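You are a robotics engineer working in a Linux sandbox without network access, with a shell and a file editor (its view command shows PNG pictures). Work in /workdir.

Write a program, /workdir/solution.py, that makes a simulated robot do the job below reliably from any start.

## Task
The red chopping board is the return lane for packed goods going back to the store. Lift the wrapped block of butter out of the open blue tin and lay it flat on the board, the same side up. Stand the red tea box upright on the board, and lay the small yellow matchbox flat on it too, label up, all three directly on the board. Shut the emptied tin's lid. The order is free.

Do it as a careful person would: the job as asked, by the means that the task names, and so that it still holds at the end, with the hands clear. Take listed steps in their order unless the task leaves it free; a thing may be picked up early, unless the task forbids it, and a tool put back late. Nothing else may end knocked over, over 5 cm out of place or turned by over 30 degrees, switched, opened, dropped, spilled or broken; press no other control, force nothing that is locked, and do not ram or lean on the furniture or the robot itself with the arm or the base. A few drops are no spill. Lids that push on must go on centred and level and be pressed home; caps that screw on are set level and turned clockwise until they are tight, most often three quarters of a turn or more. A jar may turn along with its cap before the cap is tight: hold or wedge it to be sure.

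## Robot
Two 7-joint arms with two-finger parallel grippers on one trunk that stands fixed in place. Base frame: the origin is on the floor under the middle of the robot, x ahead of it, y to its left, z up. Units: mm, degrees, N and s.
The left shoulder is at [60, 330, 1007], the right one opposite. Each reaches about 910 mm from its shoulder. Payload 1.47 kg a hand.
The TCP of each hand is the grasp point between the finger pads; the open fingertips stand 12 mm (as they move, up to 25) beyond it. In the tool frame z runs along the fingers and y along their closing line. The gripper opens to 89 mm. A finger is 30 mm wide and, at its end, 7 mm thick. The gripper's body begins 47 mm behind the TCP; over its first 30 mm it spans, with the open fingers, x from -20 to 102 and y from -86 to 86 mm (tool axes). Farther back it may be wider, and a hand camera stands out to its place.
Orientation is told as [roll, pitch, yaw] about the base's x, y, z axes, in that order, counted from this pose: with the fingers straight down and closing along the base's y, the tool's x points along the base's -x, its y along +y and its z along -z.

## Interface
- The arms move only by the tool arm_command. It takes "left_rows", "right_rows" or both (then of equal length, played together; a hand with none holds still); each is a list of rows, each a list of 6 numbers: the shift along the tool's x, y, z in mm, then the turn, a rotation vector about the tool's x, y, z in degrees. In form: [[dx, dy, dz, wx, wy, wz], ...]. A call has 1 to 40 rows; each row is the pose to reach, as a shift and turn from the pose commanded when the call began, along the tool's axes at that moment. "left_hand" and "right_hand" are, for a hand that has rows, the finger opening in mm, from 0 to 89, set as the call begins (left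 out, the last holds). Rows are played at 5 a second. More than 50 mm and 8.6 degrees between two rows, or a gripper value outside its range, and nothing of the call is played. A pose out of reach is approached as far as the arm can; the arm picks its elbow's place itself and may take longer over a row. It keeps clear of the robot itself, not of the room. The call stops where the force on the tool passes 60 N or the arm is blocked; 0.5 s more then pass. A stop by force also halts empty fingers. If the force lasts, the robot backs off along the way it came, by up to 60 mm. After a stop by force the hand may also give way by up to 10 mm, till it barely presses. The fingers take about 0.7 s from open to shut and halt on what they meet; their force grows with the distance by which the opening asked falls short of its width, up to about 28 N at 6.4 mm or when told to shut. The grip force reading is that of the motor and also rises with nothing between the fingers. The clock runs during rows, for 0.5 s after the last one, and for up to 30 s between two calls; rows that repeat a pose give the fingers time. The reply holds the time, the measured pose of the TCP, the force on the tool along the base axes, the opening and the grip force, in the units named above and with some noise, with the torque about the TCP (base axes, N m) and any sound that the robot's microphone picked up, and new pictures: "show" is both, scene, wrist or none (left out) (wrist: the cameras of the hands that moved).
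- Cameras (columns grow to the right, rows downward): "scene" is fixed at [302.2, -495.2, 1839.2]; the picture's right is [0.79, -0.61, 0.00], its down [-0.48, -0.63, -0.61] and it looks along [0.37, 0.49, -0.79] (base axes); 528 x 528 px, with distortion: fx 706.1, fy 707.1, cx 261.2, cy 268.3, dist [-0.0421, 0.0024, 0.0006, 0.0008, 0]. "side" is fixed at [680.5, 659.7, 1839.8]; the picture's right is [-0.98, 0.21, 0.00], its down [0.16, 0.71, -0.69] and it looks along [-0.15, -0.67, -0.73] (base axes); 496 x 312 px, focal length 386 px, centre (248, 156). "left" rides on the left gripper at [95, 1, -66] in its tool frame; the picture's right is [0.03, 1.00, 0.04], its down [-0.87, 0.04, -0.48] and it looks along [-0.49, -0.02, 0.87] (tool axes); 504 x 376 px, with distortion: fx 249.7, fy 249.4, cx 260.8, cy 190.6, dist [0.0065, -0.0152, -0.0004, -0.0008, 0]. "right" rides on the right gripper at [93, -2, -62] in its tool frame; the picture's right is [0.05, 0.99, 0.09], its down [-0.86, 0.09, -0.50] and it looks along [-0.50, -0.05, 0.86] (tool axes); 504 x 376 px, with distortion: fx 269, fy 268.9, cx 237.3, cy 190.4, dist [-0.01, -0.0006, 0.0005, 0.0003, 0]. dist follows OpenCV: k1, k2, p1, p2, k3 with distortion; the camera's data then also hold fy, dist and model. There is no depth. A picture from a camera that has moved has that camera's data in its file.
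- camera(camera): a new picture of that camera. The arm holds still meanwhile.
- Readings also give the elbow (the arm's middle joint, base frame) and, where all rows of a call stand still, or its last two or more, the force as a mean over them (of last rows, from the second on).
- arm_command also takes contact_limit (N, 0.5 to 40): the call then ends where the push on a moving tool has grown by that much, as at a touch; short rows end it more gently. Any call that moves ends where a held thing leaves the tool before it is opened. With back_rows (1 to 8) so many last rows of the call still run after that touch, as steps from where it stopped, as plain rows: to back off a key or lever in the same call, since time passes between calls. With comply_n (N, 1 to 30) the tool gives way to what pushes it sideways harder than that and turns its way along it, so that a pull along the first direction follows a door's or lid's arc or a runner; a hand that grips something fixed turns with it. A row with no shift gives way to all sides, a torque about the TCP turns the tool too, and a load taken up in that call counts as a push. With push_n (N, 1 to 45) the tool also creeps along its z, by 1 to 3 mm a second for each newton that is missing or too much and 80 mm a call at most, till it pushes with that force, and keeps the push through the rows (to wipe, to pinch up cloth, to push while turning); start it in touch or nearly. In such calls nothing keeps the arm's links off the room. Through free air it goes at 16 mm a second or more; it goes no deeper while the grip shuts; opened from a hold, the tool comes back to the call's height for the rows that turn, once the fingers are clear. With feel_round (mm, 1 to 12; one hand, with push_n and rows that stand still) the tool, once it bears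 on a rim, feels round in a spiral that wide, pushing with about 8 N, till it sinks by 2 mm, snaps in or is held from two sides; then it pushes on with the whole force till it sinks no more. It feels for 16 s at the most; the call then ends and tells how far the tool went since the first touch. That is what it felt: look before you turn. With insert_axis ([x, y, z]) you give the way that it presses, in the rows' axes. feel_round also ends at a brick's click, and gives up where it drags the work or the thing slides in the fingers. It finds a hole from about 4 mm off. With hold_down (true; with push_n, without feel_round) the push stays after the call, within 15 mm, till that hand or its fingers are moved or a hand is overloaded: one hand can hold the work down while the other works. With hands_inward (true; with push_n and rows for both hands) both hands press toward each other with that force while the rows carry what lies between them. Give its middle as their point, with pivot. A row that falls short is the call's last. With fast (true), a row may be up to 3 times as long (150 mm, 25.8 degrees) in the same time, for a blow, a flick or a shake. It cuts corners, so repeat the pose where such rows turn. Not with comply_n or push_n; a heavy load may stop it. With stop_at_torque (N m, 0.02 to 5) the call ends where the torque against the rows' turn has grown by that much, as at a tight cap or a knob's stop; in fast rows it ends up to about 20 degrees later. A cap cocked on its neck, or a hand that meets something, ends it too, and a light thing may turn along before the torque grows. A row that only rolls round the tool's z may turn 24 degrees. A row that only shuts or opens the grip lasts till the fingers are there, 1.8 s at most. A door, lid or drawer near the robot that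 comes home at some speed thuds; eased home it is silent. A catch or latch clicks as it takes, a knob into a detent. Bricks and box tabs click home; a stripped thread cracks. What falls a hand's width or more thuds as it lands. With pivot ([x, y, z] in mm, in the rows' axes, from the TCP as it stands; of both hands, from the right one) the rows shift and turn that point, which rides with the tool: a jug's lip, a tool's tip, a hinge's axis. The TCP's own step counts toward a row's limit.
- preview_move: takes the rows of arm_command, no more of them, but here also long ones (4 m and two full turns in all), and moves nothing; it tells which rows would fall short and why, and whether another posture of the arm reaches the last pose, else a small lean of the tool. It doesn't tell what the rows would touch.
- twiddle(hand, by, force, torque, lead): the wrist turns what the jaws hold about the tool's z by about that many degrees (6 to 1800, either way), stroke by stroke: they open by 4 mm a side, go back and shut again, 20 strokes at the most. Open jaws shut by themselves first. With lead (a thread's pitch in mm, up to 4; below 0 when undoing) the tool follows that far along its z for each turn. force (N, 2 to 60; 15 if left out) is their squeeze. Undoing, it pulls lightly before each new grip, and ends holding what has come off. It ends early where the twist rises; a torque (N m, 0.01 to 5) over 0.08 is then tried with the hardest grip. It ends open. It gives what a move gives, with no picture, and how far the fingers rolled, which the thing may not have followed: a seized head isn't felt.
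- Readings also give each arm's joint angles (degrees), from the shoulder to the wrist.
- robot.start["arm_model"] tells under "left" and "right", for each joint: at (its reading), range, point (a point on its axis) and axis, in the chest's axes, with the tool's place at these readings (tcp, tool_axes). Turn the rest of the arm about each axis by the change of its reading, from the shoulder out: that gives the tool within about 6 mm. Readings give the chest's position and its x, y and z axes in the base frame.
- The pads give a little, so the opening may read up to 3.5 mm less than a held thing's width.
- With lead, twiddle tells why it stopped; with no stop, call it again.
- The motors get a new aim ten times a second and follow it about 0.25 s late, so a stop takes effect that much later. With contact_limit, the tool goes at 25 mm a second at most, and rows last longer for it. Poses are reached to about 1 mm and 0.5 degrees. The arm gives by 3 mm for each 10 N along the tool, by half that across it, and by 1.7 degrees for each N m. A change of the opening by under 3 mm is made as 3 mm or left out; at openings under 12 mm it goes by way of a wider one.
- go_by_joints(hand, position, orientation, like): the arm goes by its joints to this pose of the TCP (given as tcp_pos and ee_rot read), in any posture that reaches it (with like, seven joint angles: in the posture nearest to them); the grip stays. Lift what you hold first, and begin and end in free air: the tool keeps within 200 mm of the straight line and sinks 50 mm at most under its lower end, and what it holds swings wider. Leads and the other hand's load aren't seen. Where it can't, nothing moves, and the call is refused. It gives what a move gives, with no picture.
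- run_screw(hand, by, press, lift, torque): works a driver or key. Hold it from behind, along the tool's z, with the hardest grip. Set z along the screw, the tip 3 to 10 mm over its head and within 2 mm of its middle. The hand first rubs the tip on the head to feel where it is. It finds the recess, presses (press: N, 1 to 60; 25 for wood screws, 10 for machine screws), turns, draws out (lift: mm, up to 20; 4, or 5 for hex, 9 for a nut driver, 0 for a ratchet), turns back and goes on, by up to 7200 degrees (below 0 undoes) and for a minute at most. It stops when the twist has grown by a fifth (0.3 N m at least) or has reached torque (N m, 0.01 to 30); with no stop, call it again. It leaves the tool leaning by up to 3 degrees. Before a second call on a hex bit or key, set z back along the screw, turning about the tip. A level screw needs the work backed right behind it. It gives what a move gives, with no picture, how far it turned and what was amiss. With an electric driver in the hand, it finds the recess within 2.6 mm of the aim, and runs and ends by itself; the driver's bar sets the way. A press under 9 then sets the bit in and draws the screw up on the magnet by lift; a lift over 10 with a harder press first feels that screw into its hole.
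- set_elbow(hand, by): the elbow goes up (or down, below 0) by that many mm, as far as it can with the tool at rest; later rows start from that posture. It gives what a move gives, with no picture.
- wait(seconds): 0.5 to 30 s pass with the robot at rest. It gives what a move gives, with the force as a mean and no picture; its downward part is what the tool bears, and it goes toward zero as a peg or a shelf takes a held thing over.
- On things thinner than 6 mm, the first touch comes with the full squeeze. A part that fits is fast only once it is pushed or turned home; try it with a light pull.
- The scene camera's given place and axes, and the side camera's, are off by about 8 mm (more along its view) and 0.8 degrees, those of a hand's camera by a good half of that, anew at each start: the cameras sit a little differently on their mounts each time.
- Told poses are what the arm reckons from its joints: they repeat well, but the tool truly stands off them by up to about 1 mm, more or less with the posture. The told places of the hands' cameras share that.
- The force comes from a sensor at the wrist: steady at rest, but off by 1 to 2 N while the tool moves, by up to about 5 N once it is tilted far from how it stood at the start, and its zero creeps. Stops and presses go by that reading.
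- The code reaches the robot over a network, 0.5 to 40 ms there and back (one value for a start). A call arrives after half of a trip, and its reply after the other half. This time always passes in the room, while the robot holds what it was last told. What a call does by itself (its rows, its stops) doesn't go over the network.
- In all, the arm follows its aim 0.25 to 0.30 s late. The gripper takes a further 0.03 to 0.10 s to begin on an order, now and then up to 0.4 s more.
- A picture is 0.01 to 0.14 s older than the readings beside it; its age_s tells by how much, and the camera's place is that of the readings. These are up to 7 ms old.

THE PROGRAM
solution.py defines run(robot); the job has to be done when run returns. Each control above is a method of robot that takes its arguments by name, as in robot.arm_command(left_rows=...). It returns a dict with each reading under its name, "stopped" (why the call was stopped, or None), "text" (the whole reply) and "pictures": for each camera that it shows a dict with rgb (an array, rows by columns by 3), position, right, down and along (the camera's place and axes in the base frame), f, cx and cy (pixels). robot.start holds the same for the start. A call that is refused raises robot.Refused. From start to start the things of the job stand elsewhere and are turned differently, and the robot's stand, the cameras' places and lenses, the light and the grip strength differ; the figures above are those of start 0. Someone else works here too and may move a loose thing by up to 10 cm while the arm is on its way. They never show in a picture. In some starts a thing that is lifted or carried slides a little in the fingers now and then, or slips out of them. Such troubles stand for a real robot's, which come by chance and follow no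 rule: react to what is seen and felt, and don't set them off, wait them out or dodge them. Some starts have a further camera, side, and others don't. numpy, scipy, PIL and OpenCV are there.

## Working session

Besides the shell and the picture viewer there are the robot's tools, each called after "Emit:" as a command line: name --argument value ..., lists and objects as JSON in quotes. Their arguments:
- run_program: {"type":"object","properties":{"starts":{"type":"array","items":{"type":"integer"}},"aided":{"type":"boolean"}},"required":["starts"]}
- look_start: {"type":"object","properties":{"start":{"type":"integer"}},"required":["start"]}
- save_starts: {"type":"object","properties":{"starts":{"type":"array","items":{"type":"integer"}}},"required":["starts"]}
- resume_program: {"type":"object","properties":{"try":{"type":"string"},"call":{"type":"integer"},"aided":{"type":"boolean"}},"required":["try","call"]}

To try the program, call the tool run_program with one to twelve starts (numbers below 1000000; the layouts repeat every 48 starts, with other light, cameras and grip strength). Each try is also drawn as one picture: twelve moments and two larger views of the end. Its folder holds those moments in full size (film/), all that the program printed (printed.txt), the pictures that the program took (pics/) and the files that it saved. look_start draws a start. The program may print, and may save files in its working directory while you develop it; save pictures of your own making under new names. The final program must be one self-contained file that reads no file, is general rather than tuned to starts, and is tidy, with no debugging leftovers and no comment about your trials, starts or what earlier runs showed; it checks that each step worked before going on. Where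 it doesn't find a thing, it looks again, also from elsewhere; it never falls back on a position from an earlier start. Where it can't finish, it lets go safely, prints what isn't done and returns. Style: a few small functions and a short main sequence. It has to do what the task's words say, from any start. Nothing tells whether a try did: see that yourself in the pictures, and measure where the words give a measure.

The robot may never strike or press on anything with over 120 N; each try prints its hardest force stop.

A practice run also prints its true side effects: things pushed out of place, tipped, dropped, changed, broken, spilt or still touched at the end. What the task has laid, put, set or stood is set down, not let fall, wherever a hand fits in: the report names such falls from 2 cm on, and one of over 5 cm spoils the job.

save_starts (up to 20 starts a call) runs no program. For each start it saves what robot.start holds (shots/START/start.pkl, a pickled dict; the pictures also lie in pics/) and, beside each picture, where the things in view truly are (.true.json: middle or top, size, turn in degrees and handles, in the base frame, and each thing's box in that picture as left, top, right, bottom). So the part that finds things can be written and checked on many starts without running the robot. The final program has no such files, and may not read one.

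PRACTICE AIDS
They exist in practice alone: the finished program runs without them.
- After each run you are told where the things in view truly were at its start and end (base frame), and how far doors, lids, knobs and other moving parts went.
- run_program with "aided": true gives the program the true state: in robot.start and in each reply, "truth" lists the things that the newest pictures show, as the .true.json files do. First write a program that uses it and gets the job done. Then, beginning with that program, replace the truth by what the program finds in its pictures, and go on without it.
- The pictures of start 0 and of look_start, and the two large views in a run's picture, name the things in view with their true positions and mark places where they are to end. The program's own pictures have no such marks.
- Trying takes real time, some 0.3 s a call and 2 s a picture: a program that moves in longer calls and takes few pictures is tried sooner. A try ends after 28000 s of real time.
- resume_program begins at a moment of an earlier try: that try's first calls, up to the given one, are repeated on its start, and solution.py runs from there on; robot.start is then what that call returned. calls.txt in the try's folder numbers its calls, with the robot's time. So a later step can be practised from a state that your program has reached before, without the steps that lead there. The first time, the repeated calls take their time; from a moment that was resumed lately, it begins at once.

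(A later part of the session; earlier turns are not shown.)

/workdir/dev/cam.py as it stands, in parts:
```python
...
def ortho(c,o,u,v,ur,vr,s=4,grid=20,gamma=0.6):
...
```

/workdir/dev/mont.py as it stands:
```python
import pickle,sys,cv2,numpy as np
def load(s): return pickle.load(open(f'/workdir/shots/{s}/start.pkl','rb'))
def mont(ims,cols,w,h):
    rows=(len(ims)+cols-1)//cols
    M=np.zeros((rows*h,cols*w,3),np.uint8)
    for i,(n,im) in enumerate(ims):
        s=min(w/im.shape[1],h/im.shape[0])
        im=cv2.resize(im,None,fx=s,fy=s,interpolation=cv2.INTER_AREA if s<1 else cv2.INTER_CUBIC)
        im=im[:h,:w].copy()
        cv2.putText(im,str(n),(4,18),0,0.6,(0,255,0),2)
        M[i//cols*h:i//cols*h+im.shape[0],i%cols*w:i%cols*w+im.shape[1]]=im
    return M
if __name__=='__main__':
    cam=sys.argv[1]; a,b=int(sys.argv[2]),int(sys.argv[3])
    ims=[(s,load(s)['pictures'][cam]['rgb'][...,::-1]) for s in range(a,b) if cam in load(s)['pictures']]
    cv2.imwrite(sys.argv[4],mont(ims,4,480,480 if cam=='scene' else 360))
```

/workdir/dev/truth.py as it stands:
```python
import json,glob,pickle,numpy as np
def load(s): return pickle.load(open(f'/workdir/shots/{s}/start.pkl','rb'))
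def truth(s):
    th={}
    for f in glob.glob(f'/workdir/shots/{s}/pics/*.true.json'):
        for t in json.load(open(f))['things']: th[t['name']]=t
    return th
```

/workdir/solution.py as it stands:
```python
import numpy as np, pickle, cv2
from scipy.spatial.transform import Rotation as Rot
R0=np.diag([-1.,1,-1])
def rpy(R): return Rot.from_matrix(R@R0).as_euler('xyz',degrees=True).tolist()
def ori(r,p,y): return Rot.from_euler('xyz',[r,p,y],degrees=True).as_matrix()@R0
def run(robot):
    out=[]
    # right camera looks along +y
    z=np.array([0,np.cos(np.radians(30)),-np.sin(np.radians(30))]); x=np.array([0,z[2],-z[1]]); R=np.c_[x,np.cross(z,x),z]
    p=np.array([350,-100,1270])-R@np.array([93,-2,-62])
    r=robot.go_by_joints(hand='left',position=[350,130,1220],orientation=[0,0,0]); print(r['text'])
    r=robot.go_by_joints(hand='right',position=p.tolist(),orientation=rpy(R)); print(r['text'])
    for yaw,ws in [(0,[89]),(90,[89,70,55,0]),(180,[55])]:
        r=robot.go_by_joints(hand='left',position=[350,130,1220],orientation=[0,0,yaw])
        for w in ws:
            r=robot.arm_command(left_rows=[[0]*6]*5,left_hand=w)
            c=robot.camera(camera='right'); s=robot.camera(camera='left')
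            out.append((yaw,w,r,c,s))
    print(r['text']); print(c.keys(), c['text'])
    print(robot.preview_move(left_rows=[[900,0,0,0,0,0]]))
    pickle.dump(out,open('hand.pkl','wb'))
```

View /workdir/dev/a.png

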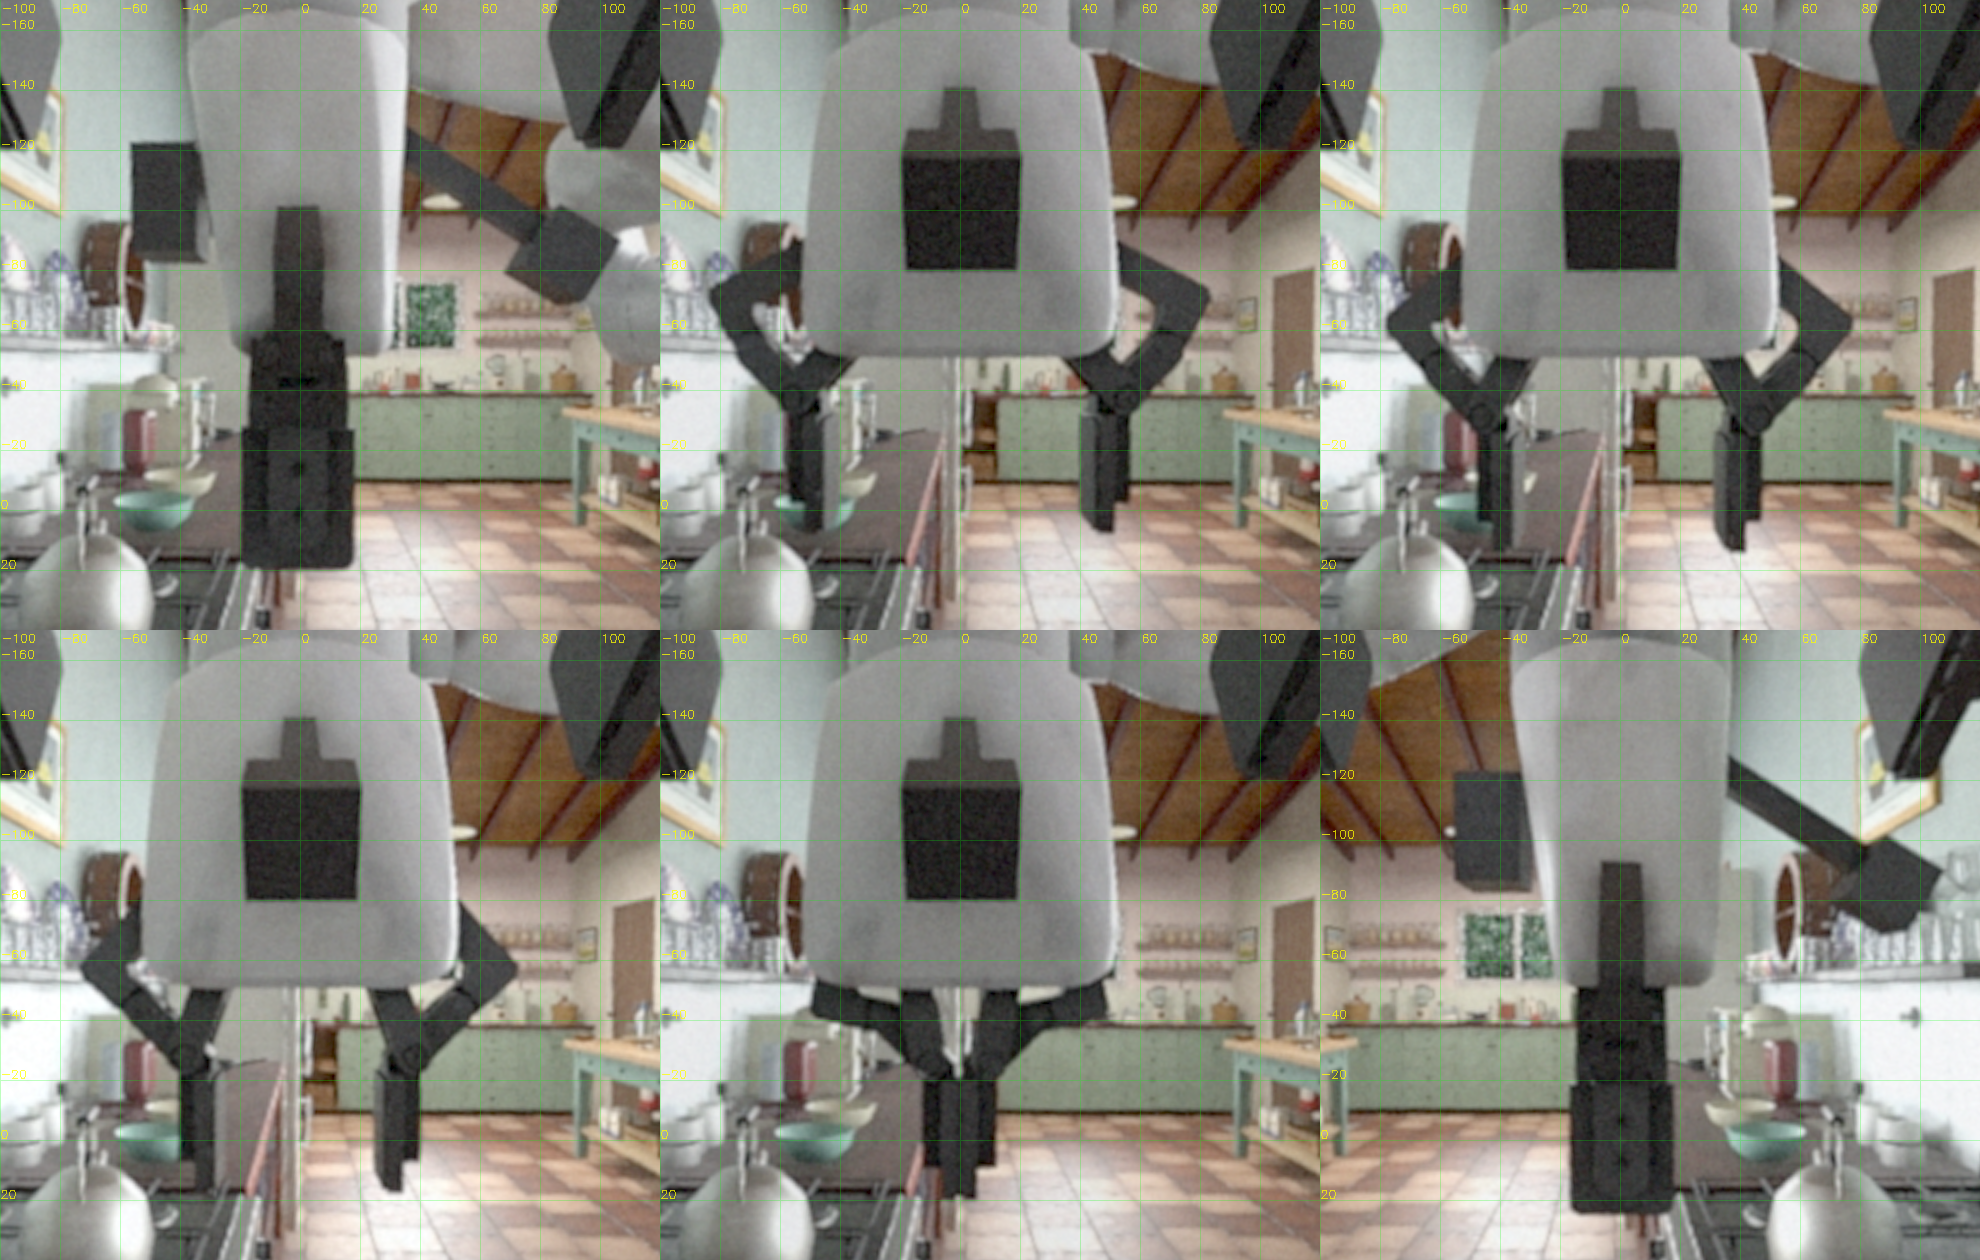

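```bash
cd /workdir/dev; python3 - <<'E'
from cam import *
from truth import *
ims=[]
for s,cams in ((0,('scene','side')),(15,('scene','side')),(29,('scene','side'))):
    d=load(s);th=truth(s);z=th['tea box']['foot_top_z'][0]
    for c in cams[:1]:
        c=d['pictures'][c]
        for dz in (0,465):
            ims.append(ortho(c,np.array([0,0,z+dz]),np.array([0,-1,0]),np.array([-1,0,0]),(-650,650),(-1150,-350),s=0.7,grid=100))
cv2.imwrite('a.png',np.vstack([np.hstack(ims[i:i+2]) for i in (0,2,4)]))
E
```

```text
(no output)
```

View /workdir/dev/a.png

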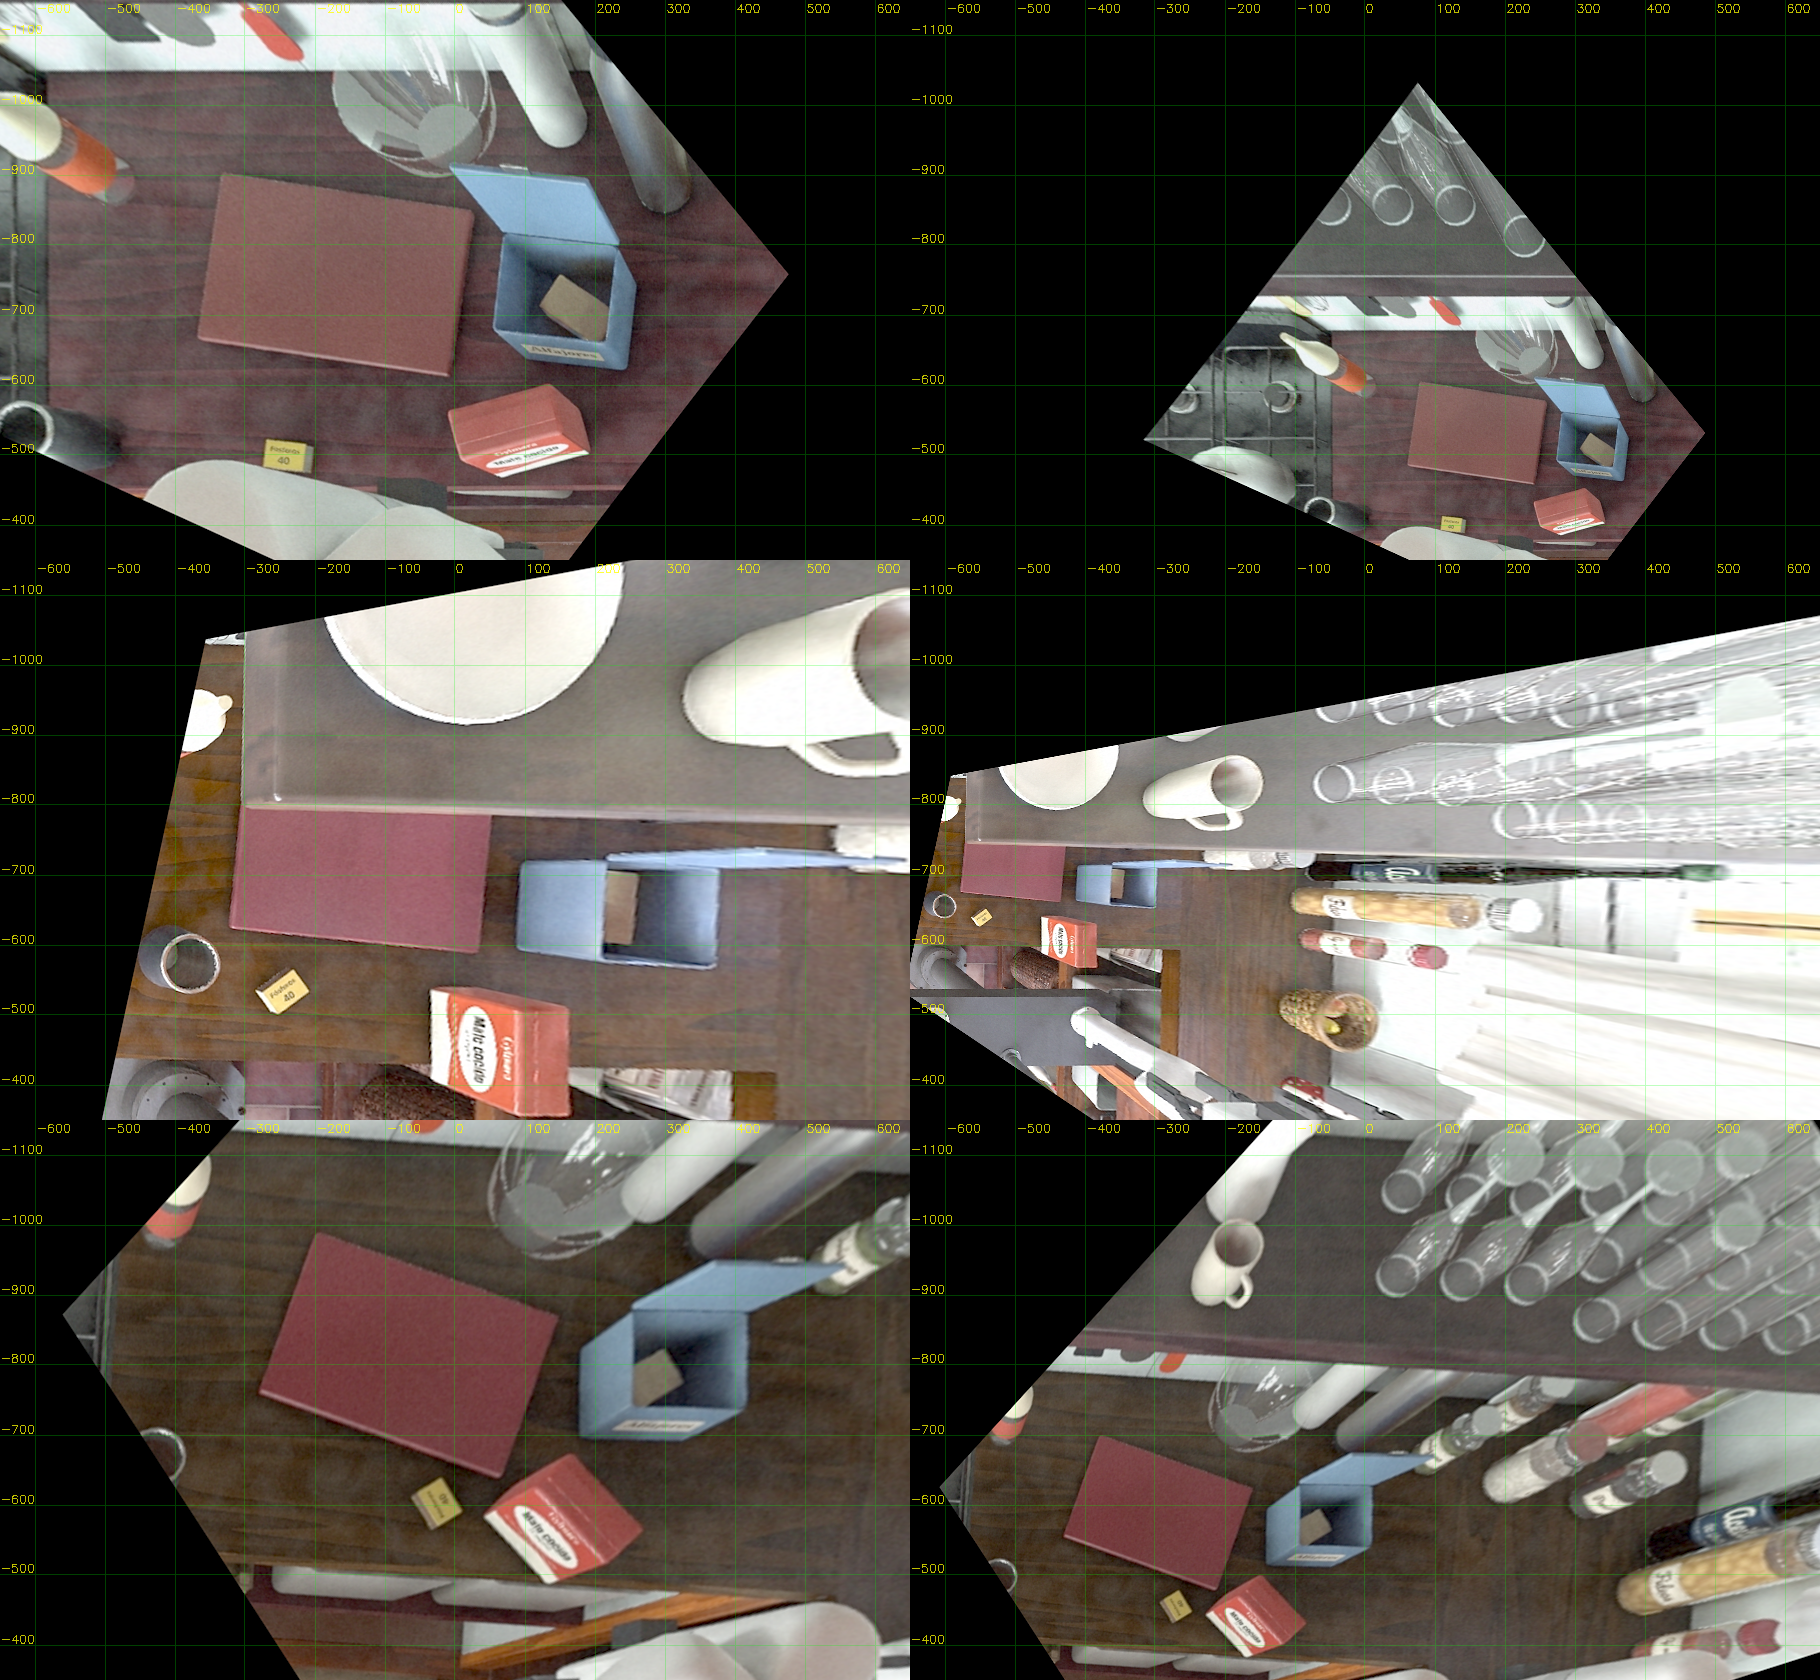

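```bash
cd /workdir; cat > dev/lib.py <<'E'
import numpy as np, pickle, cv2
from scipy.spatial.transform import Rotation as Rot
np.set_printoptions(precision=1,suppress=True,linewidth=200)
R0=np.diag([-1.,1,-1])
def rpy(R): return Rot.from_matrix(R@R0).as_euler('xyz',degrees=True).tolist()
def ori(r,p,y): return Rot.from_euler('xyz',[r,p,y],degrees=True).as_matrix()@R0
def Rz(a): return Rot.from_euler('z',a,degrees=True).as_matrix()
class H:
    def __init__(s,robot,hand): s.robot=robot; s.h=hand; s.r=robot.start; s.log=[]
    @property
    def p(s): return np.array(s.r[s.h+'_tcp_pos'])
    @property
    def R(s): return ori(*s.r[s.h+'_ee_rot'])
    def T(s,name): return next(t for t in s.r['truth'] if t['name']==name)
    def st(s,tag=''):
        r=s.r;h=s.h
        print(tag,'t',r['time_s'],'p',s.p,r[h+'_ee_rot'],'F',r.get(h+'_mean force',r[h+'_ft_force']),'T',r[h+'_wrist_torque'],'w',r[h+'_grip_width'],r[h+'_gripper_force'],'stop',r['stopped'])
        extra=[k for k in r if not k.startswith(('left_','right_','chest','time','text','stopped','truth','pictures','arm_model','left joints','right joints'))]
        if extra: print('    ',{k:r[k] for k in extra})
    def tr(s,*names):
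        print('      ',*[(t['name'],t.get('pivot',t['centre']),t.get('yaw',t.get('axis')),t.get('tilt',t.get('now'))) for t in s.r['truth'] if t['name'] in names])
    def move(s,p=None,R=None,step=30,turn=7,w=None,hold=0,**kw):
        p=s.p if p is None else np.array(p,float); R=s.R if R is None else R
        d=s.R.T@(p-s.p); v=Rot.from_matrix(s.R.T@R).as_rotvec(degrees=True)
        n=int(min(40-hold,max(1,np.ceil(np.linalg.norm(d)/step),np.ceil(np.linalg.norm(v)/turn))))
        rows=[(np.r_[d,v]*(i+1)/n).tolist() for i in range(n)]; rows+=[rows[-1]]*hold
        if w is not None: kw[s.h+'_hand']=w
        s.r=s.robot.arm_command(**{s.h+'_rows':rows},**kw); return s.r
    def grip(s,w,n=4,**kw):
        s.r=s.robot.arm_command(**{s.h+'_rows':[[0]*6]*n,s.h+'_hand':w},**kw)
    def go(s,p,R,**kw):
        s.r=s.robot.go_by_joints(hand=s.h,position=list(map(float,p)),orientation=rpy(R),**kw)
    def wait(s,t=0.5): s.r=s.robot.wait(seconds=t)
    def pic(s,tag,cam=None):
        r=s.robot.camera(camera=cam or s.h); s.log.append((tag,r['pictures'][cam or s.h],r.get('truth'),s.p,s.R)); pickle.dump(s.log,open('log.pkl','wb'))
        if 'truth' in r: s.r=dict(s.r,truth=r['truth'])
def tin(h):
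    L=h.T('pantry tin lid'); a=np.array(L['axis']); a/=np.linalg.norm(a); n=np.array([a[1],-a[0],0]); c=np.array(L['pivot'])-65*n; c[2]-=2
    return c,n,a,np.degrees(np.arctan2(n[1],n[0]))
E
cat > dev/e1.py <<'E'
def run(robot):
    h=H(robot,'right'); c,n,a,yaw=tin(h); b=h.T('butter'); Z=np.array([0,0,1.])
    h.move(c-n*60+Z*110,ori(0,0,yaw)); h.st(); h.pic('a')
    h.move(c-n*20+Z*50,ori(0,0,yaw),w=0); h.st(); h.pic('b')
    h.move(c+Z*10,ori(0,0,yaw)); h.st(); h.pic('c'); h.pic('s','scene')
    for d,nm in ((a,'left'),(-a,'right'),(-n,'front')):
        h.move(c+Z*10,ori(0,0,yaw)); h.move(c+Z*10+d*40); h.wait(); h.st('pre')
        h.move(c+Z*10+d*75,step=1.5,contact_limit=1.0); h.st(nm); print('   d',(h.p-c)@d); h.tr('pantry tin lid','pantry tin')
        h.move(h.p+d*3,step=1,hold=3); h.st('  push 3 more');h.tr('pantry tin lid','pantry tin')
    h.move(c+Z*10,ori(0,0,yaw)); h.pic('s','scene')
    b=h.T('butter'); bp=np.array(b['centre']); h.tr('butter','pantry tin lid')
    h.move(np.r_[bp[:2],bp[2]+18+45],ori(0,0,b['yaw']),w=30); h.wait(); h.st()
    h.move(h.p-Z*30,step=1.5,contact_limit=2); h.st('touch'); h.wait(); h.st(); h.pic('d')
    h.move(R=Rz(-22)@h.R,turn=2,push_n=5,hold=2); h.st('twist'); h.tr('butter','pantry tin lid')
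    h.move(h.p+a*10,step=2,push_n=5,hold=2); h.st('drag'); h.tr('butter','pantry tin lid');h.pic('e')
    h.move(h.p+Z*40); h.st(); h.pic('f'); h.pic('s','scene');h.tr('butter','pantry tin lid')
E
cat dev/lib.py dev/e1.py > solution.py
```

```text
(no output)
```

Emit:
run_program --starts '[0]' --aided true

```text
start 0: the program ran to its end; ended at 46 s after 35 calls; force stops 0; side effects: none; picture: runs/005_start0/film.png
truly, at the start (base frame, mm): butter middle [696.0, -201.0, 924.0], turned 56.0 degrees; chopping board middle [757.0, 155.0, 908.0], turned 172.0 degrees; tea box middle [519.0, -134.0, 962.0], turned 106.0 degrees; matchbox middle [497.0, 220.0, 910.0], turned -96.0 degrees; pantry tin lid middle [763.0, -198.0, 1069.0], turned to 88.6 degrees (shut 0.0, open 105.0); matchbox tray middle [497.0, 220.0, 907.0], slid to 0.0 (shut 0.0, open 38.0)
truly, at the end (base frame, mm): butter middle [695.0, -193.0, 924.0], turned 56.0 degrees; chopping board middle [757.0, 155.0, 908.0], turned 172.0 degrees; tea box middle [519.0, -134.0, 962.0], turned 106.0 degrees; matchbox middle [497.0, 220.0, 910.0], turned -96.0 degrees; pantry tin lid middle [760.0, -198.0, 1069.0], turned to 88.7 degrees (shut 0.0, open 105.0); pantry tin middle [695.0, -191.0, 952.0], turned -96.0 degrees; thermos flask middle [889.0, -313.0, 1039.0], turned -134.0 degrees; straw tin middle [987.0, -161.0, 1002.0], turned -151.0 degrees; lid middle [889.0, -313.0, 1184.0], turned -134.0 degrees; straw tin lid middle [987.0, -161.0, 1108.0], turned -151.0 degrees; glass bowl middle [960.0, -4.0, 952.0], turned -109.0 degrees; lid middle [916.0, -433.0, 1026.0], turned -97.0 degrees; storage jar middle [916.0, -433.0, 966.0], turned -97.0 degrees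; biscuit pack middle [620.0, -195.0, 611.0], turned -103.0 degrees; matchbox tray middle [497.0, 220.0, 907.0], slid to 0.0 (shut 0.0, open 38.0); storage jar middle [822.0, -588.0, 976.0], turned -73.0 degrees
truly, parts that move: pantry tin lid turns from 0 (shut) to 105 (open) degrees: 88.6 at the start, 88.6 to 88.7 on the way, 88.7 at the end; matchbox tray slides from 0 (shut) to 38 (open) mm: 0 at the start, 0 to 0 on the way, 0 at the end
try tin lid', [762.0, -197.0, 1004.0], [0.11, 0.99, 0.0], 88.6) ('pantry tin', [697.0, -190.0, 952.0], -96.0, 0)
  push 3 more t 22.1 p [ 691.5 -249.7 1012.3] [0.1, 0.0, -6.3] F [-0.2, 1.36, 0.24] T [-0.02, -0.02, 0.0] w 0.0 22.5 stop None
       ('pantry tin lid', [762.0, -198.0, 1004.0], [0.11, 0.99, 0.0], 88.6) ('pantry tin', [697.0, -192.0, 952.0], -96.0, 0)
pre t 24.9 p [ 657.8 -186.5 1012.4] [0.1, 0.0, -6.3] F [-0.24, 0.08, 0.11] T [-0.01, -0.05, -0.01] w 0.0 23.3 stop None
front t 26.9 p [ 650.3 -184.7 1012. ] [0.1, 0.0, -6.3] F [-0.4, 0.1, -0.1] T [-0.02, -0.06, -0.01] w 0.0 22.3 stop stopped in row 7 (right hand): the force on the tool changed by as much as was asked; the commanded pose now lies on the row's line, as far along as the tool got
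   d 47.485552459838736
       ('pantry tin lid', [760.0, -198.0, 1004.0], [0.1, 0.99, 0.0], 88.6) ('pantry tin', [695.0, -191.0, 952.0], -96.0, 0)
  push 3 more t 28.8 p [ 647.8 -185.  1012.5] [0.1, 0.0, -6.3] F [0.93, -0.39, -0.1] T [-0.05, -0.03, 0.02] w 0.0 22.4 stop None
       ('pantry tin lid', [759.0, -198.0, 1004.0], [0.1, 0.99, 0.0], 88.6) ('pantry tin', [695.0, -191.0, 952.0], -96.0, 0)
       ('butter', [693.0, -201.0, 924.0], 56.0, 0) ('pantry tin lid', [759.0, -198.0, 1004.0], [0.1, 0.99, 0.0], 88.6)
 t 33.4 p [ 693.8 -197.   995.8] [-0.2, 0.0, 32.9] F [-0.21, -0.13, 0.1] T [0.04, -0.04, 0.0] w 30.0 0.1 stop None
touch t 38.3 p [ 693.6 -197.   967.4] [-0.2, 0.0, 32.9] F [-0.2, 0.0, 0.2] T [-0.01, 0.0, 0.0] w 30.0 0.1 stop stopped in row 21 (right hand): the force on the tool changed by as much as was asked; the commanded pose now lies on the row's line, as far along as the tool got
 t 39.3 p [ 693.6 -196.9  967.5] [-0.2, 0.0, 32.9] F [-0.2, 0.05, 0.2] T [-0.01, -0.02, 0.0] w 30.0 0.1 stop None
twist t 42.4 p [ 693.8 -196.3  966.9] [0.0, 0.0, 10.9] F [-0.33, 0.39, 5.37] T [-0.02, -0.09, 0.04] w 29.6 0.0 stop None
       ('butter', [693.0, -201.0, 924.0], 56.0, 0) ('pantry tin lid', [759.0, -198.0, 1004.0], [0.1, 0.99, 0.0], 88.7)
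drag t 44.3 p [ 695.3 -188.3  966.9] [-0.2, 0.1, 10.6] F [-0.3, -1.59, 4.62] T [-0.08, -0.13, -0.02] w 30.0 0.0 stop None
       ('butter', [695.0, -193.0, 924.0], 56.0, 0) ('pantry tin lid', [759.0, -198.0, 1004.0], [0.1, 0.99, 0.0], 88.7)
 t 46.0 p [ 695.8 -188.3 1004.1] [0.0, 0.2, 10.8] F [-0.4, 0.2, -0.2] T [-0.04, -0.06, -0.01] w 30.0 0.0 stop None
       ('butter', [695.0, -193.0, 924.0], 56.0, 0) ('pantry tin lid', [759.0, -198.0, 1004.0], [0.1, 0.99, 0.0], 88.7)
```

```bash
cd /workdir; head -22 runs/005_start0/printed.txt | cut -c1-200; cat > dev/show.py <<'E'
import sys,pickle,cv2,numpy as np
from mont import mont
log=pickle.load(open(sys.argv[1],'rb'))
sel=[int(a) for a in sys.argv[2:]] or range(len(log))
cv2.imwrite('/workdir/dev/a.png',mont([(f'{i}{log[i][0]}',log[i][1]['rgb'][...,::-1]) for i in sel],3,600,450))
E
cd dev; python3 show.py ../runs/005_start0/log.pkl
```

```text
 t 3.0 p [ 637.9 -183.8 1112.3] [-0.1, 0.0, -6.3] F [-0.2, 0.1, 0.4] T [-0.01, -0.02, 0.0] w 88.8 0.0 stop None
 t 4.1 p [ 677.1 -188.8 1051.7] [0.0, 0.2, -6.3] F [-0.3, -0.1, 0.1] T [0.03, -0.04, -0.01] w 0.0 22.7 stop None
 t 5.0 p [ 697.7 -191.5 1012.3] [0.1, 0.1, -6.3] F [-0.3, 0.2, 0.6] T [-0.03, -0.03, -0.01] w 0.0 23.0 stop None
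pre t 7.8 p [ 701.4 -151.  1011.6] [-0.2, -0.3, -6.4] F [-0.25, -0.08, 0.15] T [0.02, -0.02, 0.0] w 0.0 22.9 stop None
left t 11.4 p [ 704.1 -132.3 1012.4] [-0.2, -0.4, -6.4] F [-0.3, 0.1, 0.1] T [-0.01, -0.05, 0.0] w 0.0 22.7 stop stopped in row 15 (right hand): the force on the tool changed by as much as was asked; 
   d 58.90417600832314
       ('pantry tin lid', [762.0, -197.0, 1004.0], [0.11, 0.99, 0.0], 88.6) ('pantry tin', [697.0, -190.0, 952.0], -96.0, 0)
  push 3 more t 13.4 p [ 704.8 -129.9 1011.9] [-0.2, -0.4, -6.4] F [-0.14, -0.87, -0.5] T [-0.01, -0.02, 0.0] w 0.0 22.6 stop None
       ('pantry tin lid', [762.0, -196.0, 1004.0], [0.11, 0.99, 0.0], 88.6) ('pantry tin', [697.0, -189.0, 952.0], -96.0, 0)
pre t 16.8 p [ 693.4 -229.7 1012.4] [0.1, 0.0, -6.4] F [-0.37, 0.13, 0.09] T [-0.02, -0.07, -0.02] w 0.0 22.2 stop None
right t 20.2 p [ 691.3 -248.1 1012.1] [0.1, 0.0, -6.4] F [-0.3, 0.2, 0.3] T [-0.02, -0.04, 0.0] w 0.0 23.0 stop stopped in row 14 (right hand): the force on the tool changed by as much as was asked; t
   d 57.60108400063996
       ('pantry tin lid', [762.0, -197.0, 1004.0], [0.11, 0.99, 0.0], 88.6) ('pantry tin', [697.0, -190.0, 952.0], -96.0, 0)
  push 3 more t 22.1 p [ 691.5 -249.7 1012.3] [0.1, 0.0, -6.3] F [-0.2, 1.36, 0.24] T [-0.02, -0.02, 0.0] w 0.0 22.5 stop None
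       ('pantry tin lid', [762.0, -198.0, 1004.0], [0.11, 0.99, 0.0], 88.6) ('pantry tin', [697.0, -192.0, 952.0], -96.0, 0)
pre t 24.9 p [ 657.8 -186.5 1012.4] [0.1, 0.0, -6.3] F [-0.24, 0.08, 0.11] T [-0.01, -0.05, -0.01] w 0.0 23.3 stop None
front t 26.9 p [ 650.3 -184.7 1012. ] [0.1, 0.0, -6.3] F [-0.4, 0.1, -0.1] T [-0.02, -0.06, -0.01] w 0.0 22.3 stop stopped in row 7 (right hand): the force on the tool changed by as much as was asked;
   d 47.485552459838736
       ('pantry tin lid', [760.0, -198.0, 1004.0], [0.1, 0.99, 0.0], 88.6) ('pantry tin', [695.0, -191.0, 952.0], -96.0, 0)
  push 3 more t 28.8 p [ 647.8 -185.  1012.5] [0.1, 0.0, -6.3] F [0.93, -0.39, -0.1] T [-0.05, -0.03, 0.02] w 0.0 22.4 stop None
       ('pantry tin lid', [759.0, -198.0, 1004.0], [0.1, 0.99, 0.0], 88.6) ('pantry tin', [695.0, -191.0, 952.0], -96.0, 0)
       ('butter', [693.0, -201.0, 924.0], 56.0, 0) ('pantry tin lid', [759.0, -198.0, 1004.0], [0.1, 0.99, 0.0], 88.6)
```

View /workdir/dev/a.png

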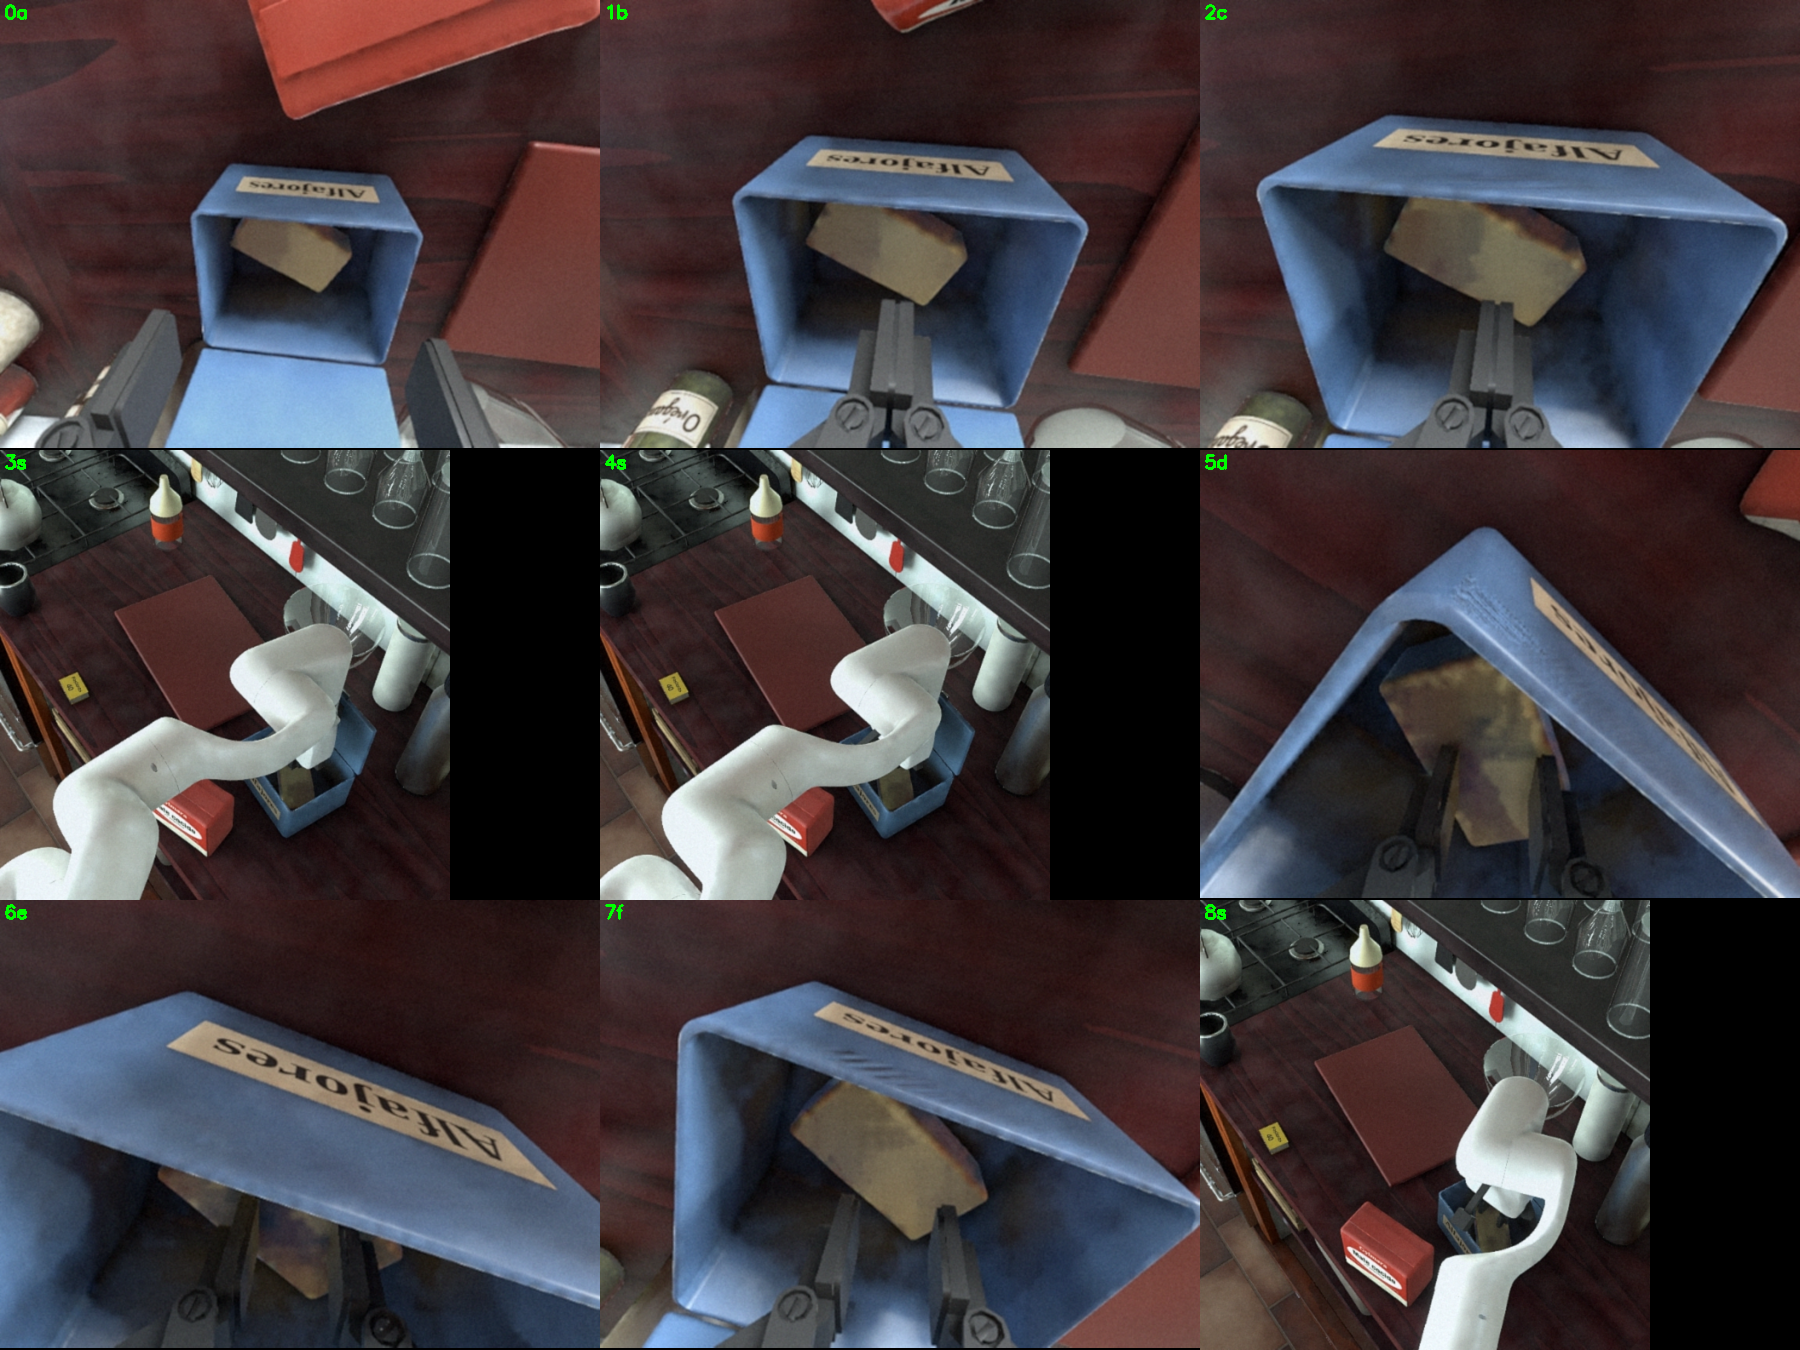

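```bash
cd /workdir; cat >> dev/lib.py <<'E'
Z=np.array([0,0,1.])
def unit(a): return np.array([np.cos(np.radians(a)),np.sin(np.radians(a)),0])
def frame(az,lean,spin=0):
    n=unit(az); s,c=np.sin(np.radians(lean)),np.cos(np.radians(lean))
    z=n*s-Z*c; x=n*c+Z*s
    return np.c_[x,np.cross(z,x),z]@Rz(spin)
def lidpt(h,ang,r,off=0):
    c,n,a,yaw=tin(h); t=np.radians(ang)
    return c+65*n+2*Z+r*(-n*np.cos(t)+Z*np.sin(t))+off*(n*np.sin(t)+Z*np.cos(t))
E
cat > dev/e2.py <<'E'
def run(robot):
    h=H(robot,'right'); c,n,a,yaw=tin(h); L=h.T('pantry tin lid')
    R=frame(yaw,50); tip=lambda q:q-25*R[:,2]
    h.grip(0)
    h.go(tip(lidpt(h,L['now'],115,-70))+Z*30,R); h.st(); h.pic('a')
    a0=L['now']-8
    h.move(tip(lidpt(h,a0,110,-10)),R); h.wait(); h.st()
    for an in np.linspace(a0,102,4)[1:]:
        h.move(tip(lidpt(h,an,110,-10)),R,step=4,hold=3); h.st('open %.0f'%an); h.tr('pantry tin lid')
    h.pic('b')
    h.move(h.p-n*50); h.move(c+Z*110-n*30)
    b=h.T('butter'); bp=np.array(b['centre']); by=(b['yaw']-yaw+90)%180-90+yaw
    # closing axis along the butter's length
    hy=by-90 if by>yaw else by+90
    h.go(c+Z*110-n*30,ori(0,0,hy)); h.st(); h.pic('c')
    h.move(np.r_[bp[:2],c[2]+40],ori(0,0,hy),w=46)
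    h.move(np.r_[bp[:2],bp[2]+18+33],ori(0,0,hy)); h.wait(); h.st(); h.tr('butter','pantry tin lid')
    h.move(h.p-Z*20,step=1.5,contact_limit=2); h.st('touch')
    d=c-bp; d[2]=0; d/=np.linalg.norm(d)
    h.move(h.p+d*6,step=1,push_n=3,hold=0); h.st('drag3'); h.tr('butter','pantry tin lid')
    h.move(h.p+d*6,step=1,push_n=6,hold=0); h.st('drag6'); h.tr('butter','pantry tin lid')
    sg=1 if 0<by-yaw<40 or by-yaw<-40 else -1
    h.move(R=Rz(sg*10)@h.R,turn=1,push_n=6,hold=0); h.st('twist6'); h.tr('butter','pantry tin lid')
    h.move(R=Rz(sg*10)@h.R,turn=1,push_n=15,hold=0); h.st('twist15'); h.tr('butter','pantry tin lid')
    h.move(h.p+Z*80); h.st(); h.pic('f')
E
cat dev/lib.py dev/e2.py > solution.py
```

```text
(no output)
```

Emit:
run_program --starts '[3,20]' --aided true

```text
start 3: the program crashed; ended at 5 s after 3 calls; force stops 0; side effects: none; picture: runs/006_start3/film.png
truly, at the start (base frame, mm): butter middle [682.0, -317.0, 917.0], turned -117.0 degrees; chopping board middle [768.0, -11.0, 901.0], turned -178.0 degrees; tea box middle [539.0, -27.0, 955.0], turned 95.0 degrees; matchbox middle [587.0, 218.0, 903.0], turned 4.0 degrees; pantry tin lid middle [743.0, -305.0, 1062.0], turned to 79.6 degrees (shut 0.0, open 105.0); matchbox tray middle [587.0, 218.0, 901.0], slid to 0.0 (shut 0.0, open 38.0); mate cup middle [529.0, 329.0, 943.0], turned -138.0 degrees; coffee cup middle [833.0, 153.0, 1390.0], turned -152.0 degrees
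truly, at the end (base frame, mm): 
truly, parts that move: pantry tin lid turns from 0 (shut) to 105 (open) degrees: 79.6 at the start, 79.6 to 79.6 on the way, 79.6 at the end; matchbox tray slides from 0 (shut) to 38 (open) mm: 0 at the start, 0 to 0 on the way, 0 at the end
 t 4.9 p [ 643.8 -317.  1142.6] [0.3, 49.9, -172.3] F [0.2, 2.2, -1.3] T [-0.18, -0.1, -0.23] w 0.0 23.0 stop None
Traceback (most recent call last):
  File "solution.py", line 55, in run
    h.move(tip(lidpt(h,a0,110,-10)),R); h.wait(); h.st()
               ~~~~~^^^^^^^^^^^^^^
  File "solution.py", line 47, in lidpt
    c,n,a,yaw=tin(h); t=np.radians(ang)
              ~~~^^^
  File "solution.py", line 38, in tin
    L=h.T('pantry tin lid'); a=np.array(L['axis']); a/=np.linalg.norm(a); n=np.array([a[1],-a[0],0]); c=np.array(L['pivot'])-65*n; c[2]-=2
  File "solution.py", line 14, in T
    def T(s,name): return next(t for t in s.r['truth'] if t['name']==name)
                          ~~~~^^^^^^^^^^^^^^^^^^^^^^^^^^^^^^^^^^^^^^^^^^^^
StopIteration

start 20: the program crashed; ended at 5 s after 3 calls; force stops 0; side effects: none; picture: runs/006_start20/film.png
truly, at the start (base frame, mm): butter middle [640.0, -231.0, 931.0], turned 135.0 degrees; chopping board middle [760.0, 88.0, 915.0], turned 167.0 degrees; tea box middle [517.0, 13.0, 969.0], turned 92.0 degrees; matchbox middle [721.0, 413.0, 917.0], turned -99.0 degrees; pantry tin lid middle [725.0, -230.0, 1075.0], turned to 97.6 degrees (shut 0.0, open 105.0); pantry tin middle [649.0, -236.0, 959.0], turned -85.0 degrees
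truly, at the end (base frame, mm): 
truly, parts that move: pantry tin lid turns from 0 (shut) to 105 (open) degrees: 97.6 at the start, 97.6 to 97.6 on the way, 97.6 at the end
 t 5.3 p [ 640.1 -237.1 1180.2] [-0.1, 49.9, -175.1] F [-0.2, 0.2, -0.6] T [0.0, -0.08, -0.01] w 0.0 22.5 stop None
Traceback (most recent call last):
  File "solution.py", line 55, in run
    h.move(tip(lidpt(h,a0,110,-10)),R); h.wait(); h.st()
               ~~~~~^^^^^^^^^^^^^^
  File "solution.py", line 47, in lidpt
    c,n,a,yaw=tin(h); t=np.radians(ang)
              ~~~^^^
  File "solution.py", line 38, in tin
    L=h.T('pantry tin lid'); a=np.array(L['axis']); a/=np.linalg.norm(a); n=np.array([a[1],-a[0],0]); c=np.array(L['pivot'])-65*n; c[2]-=2
  File "solution.py", line 14, in T
    def T(s,name): return next(t for t in s.r['truth'] if t['name']==name)
                          ~~~~^^^^^^^^^^^^^^^^^^^^^^^^^^^^^^^^^^^^^^^^^^^^
StopIteration
```

```bash
cd /workdir; python3 - <<'E'
s=open('dev/lib.py').read()
s=s.replace("def __init__(s,robot,hand): s.robot=robot; s.h=hand; s.r=robot.start; s.log=[]","""def __init__(s,robot,hand): s.robot=robot; s.h=hand; s.K={}; s.r=robot.start; s.log=[]
    @property
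    def r(s): return s._r
    @r.setter
    def r(s,v):
        s._r=v
        for t in v.get('truth',[]): s.K[t['name']]=t""")
s=s.replace("return next(t for t in s.r['truth'] if t['name']==name)","return s.K[name]")
s=s.replace("'stop',r['stopped'])","'stop',(r['stopped'] or '')[:70])")
open('dev/lib.py','w').write(s)
s=open('dev/e2.py').read()
s=s.replace("h.st(); h.pic('a')","h.st(); h.pic('a','side')").replace("h.pic('b')","h.pic('b','side')")
open('dev/e2.py','w').write(s)
E
cat dev/lib.py dev/e2.py > solution.py
```

```text
(no output)
```

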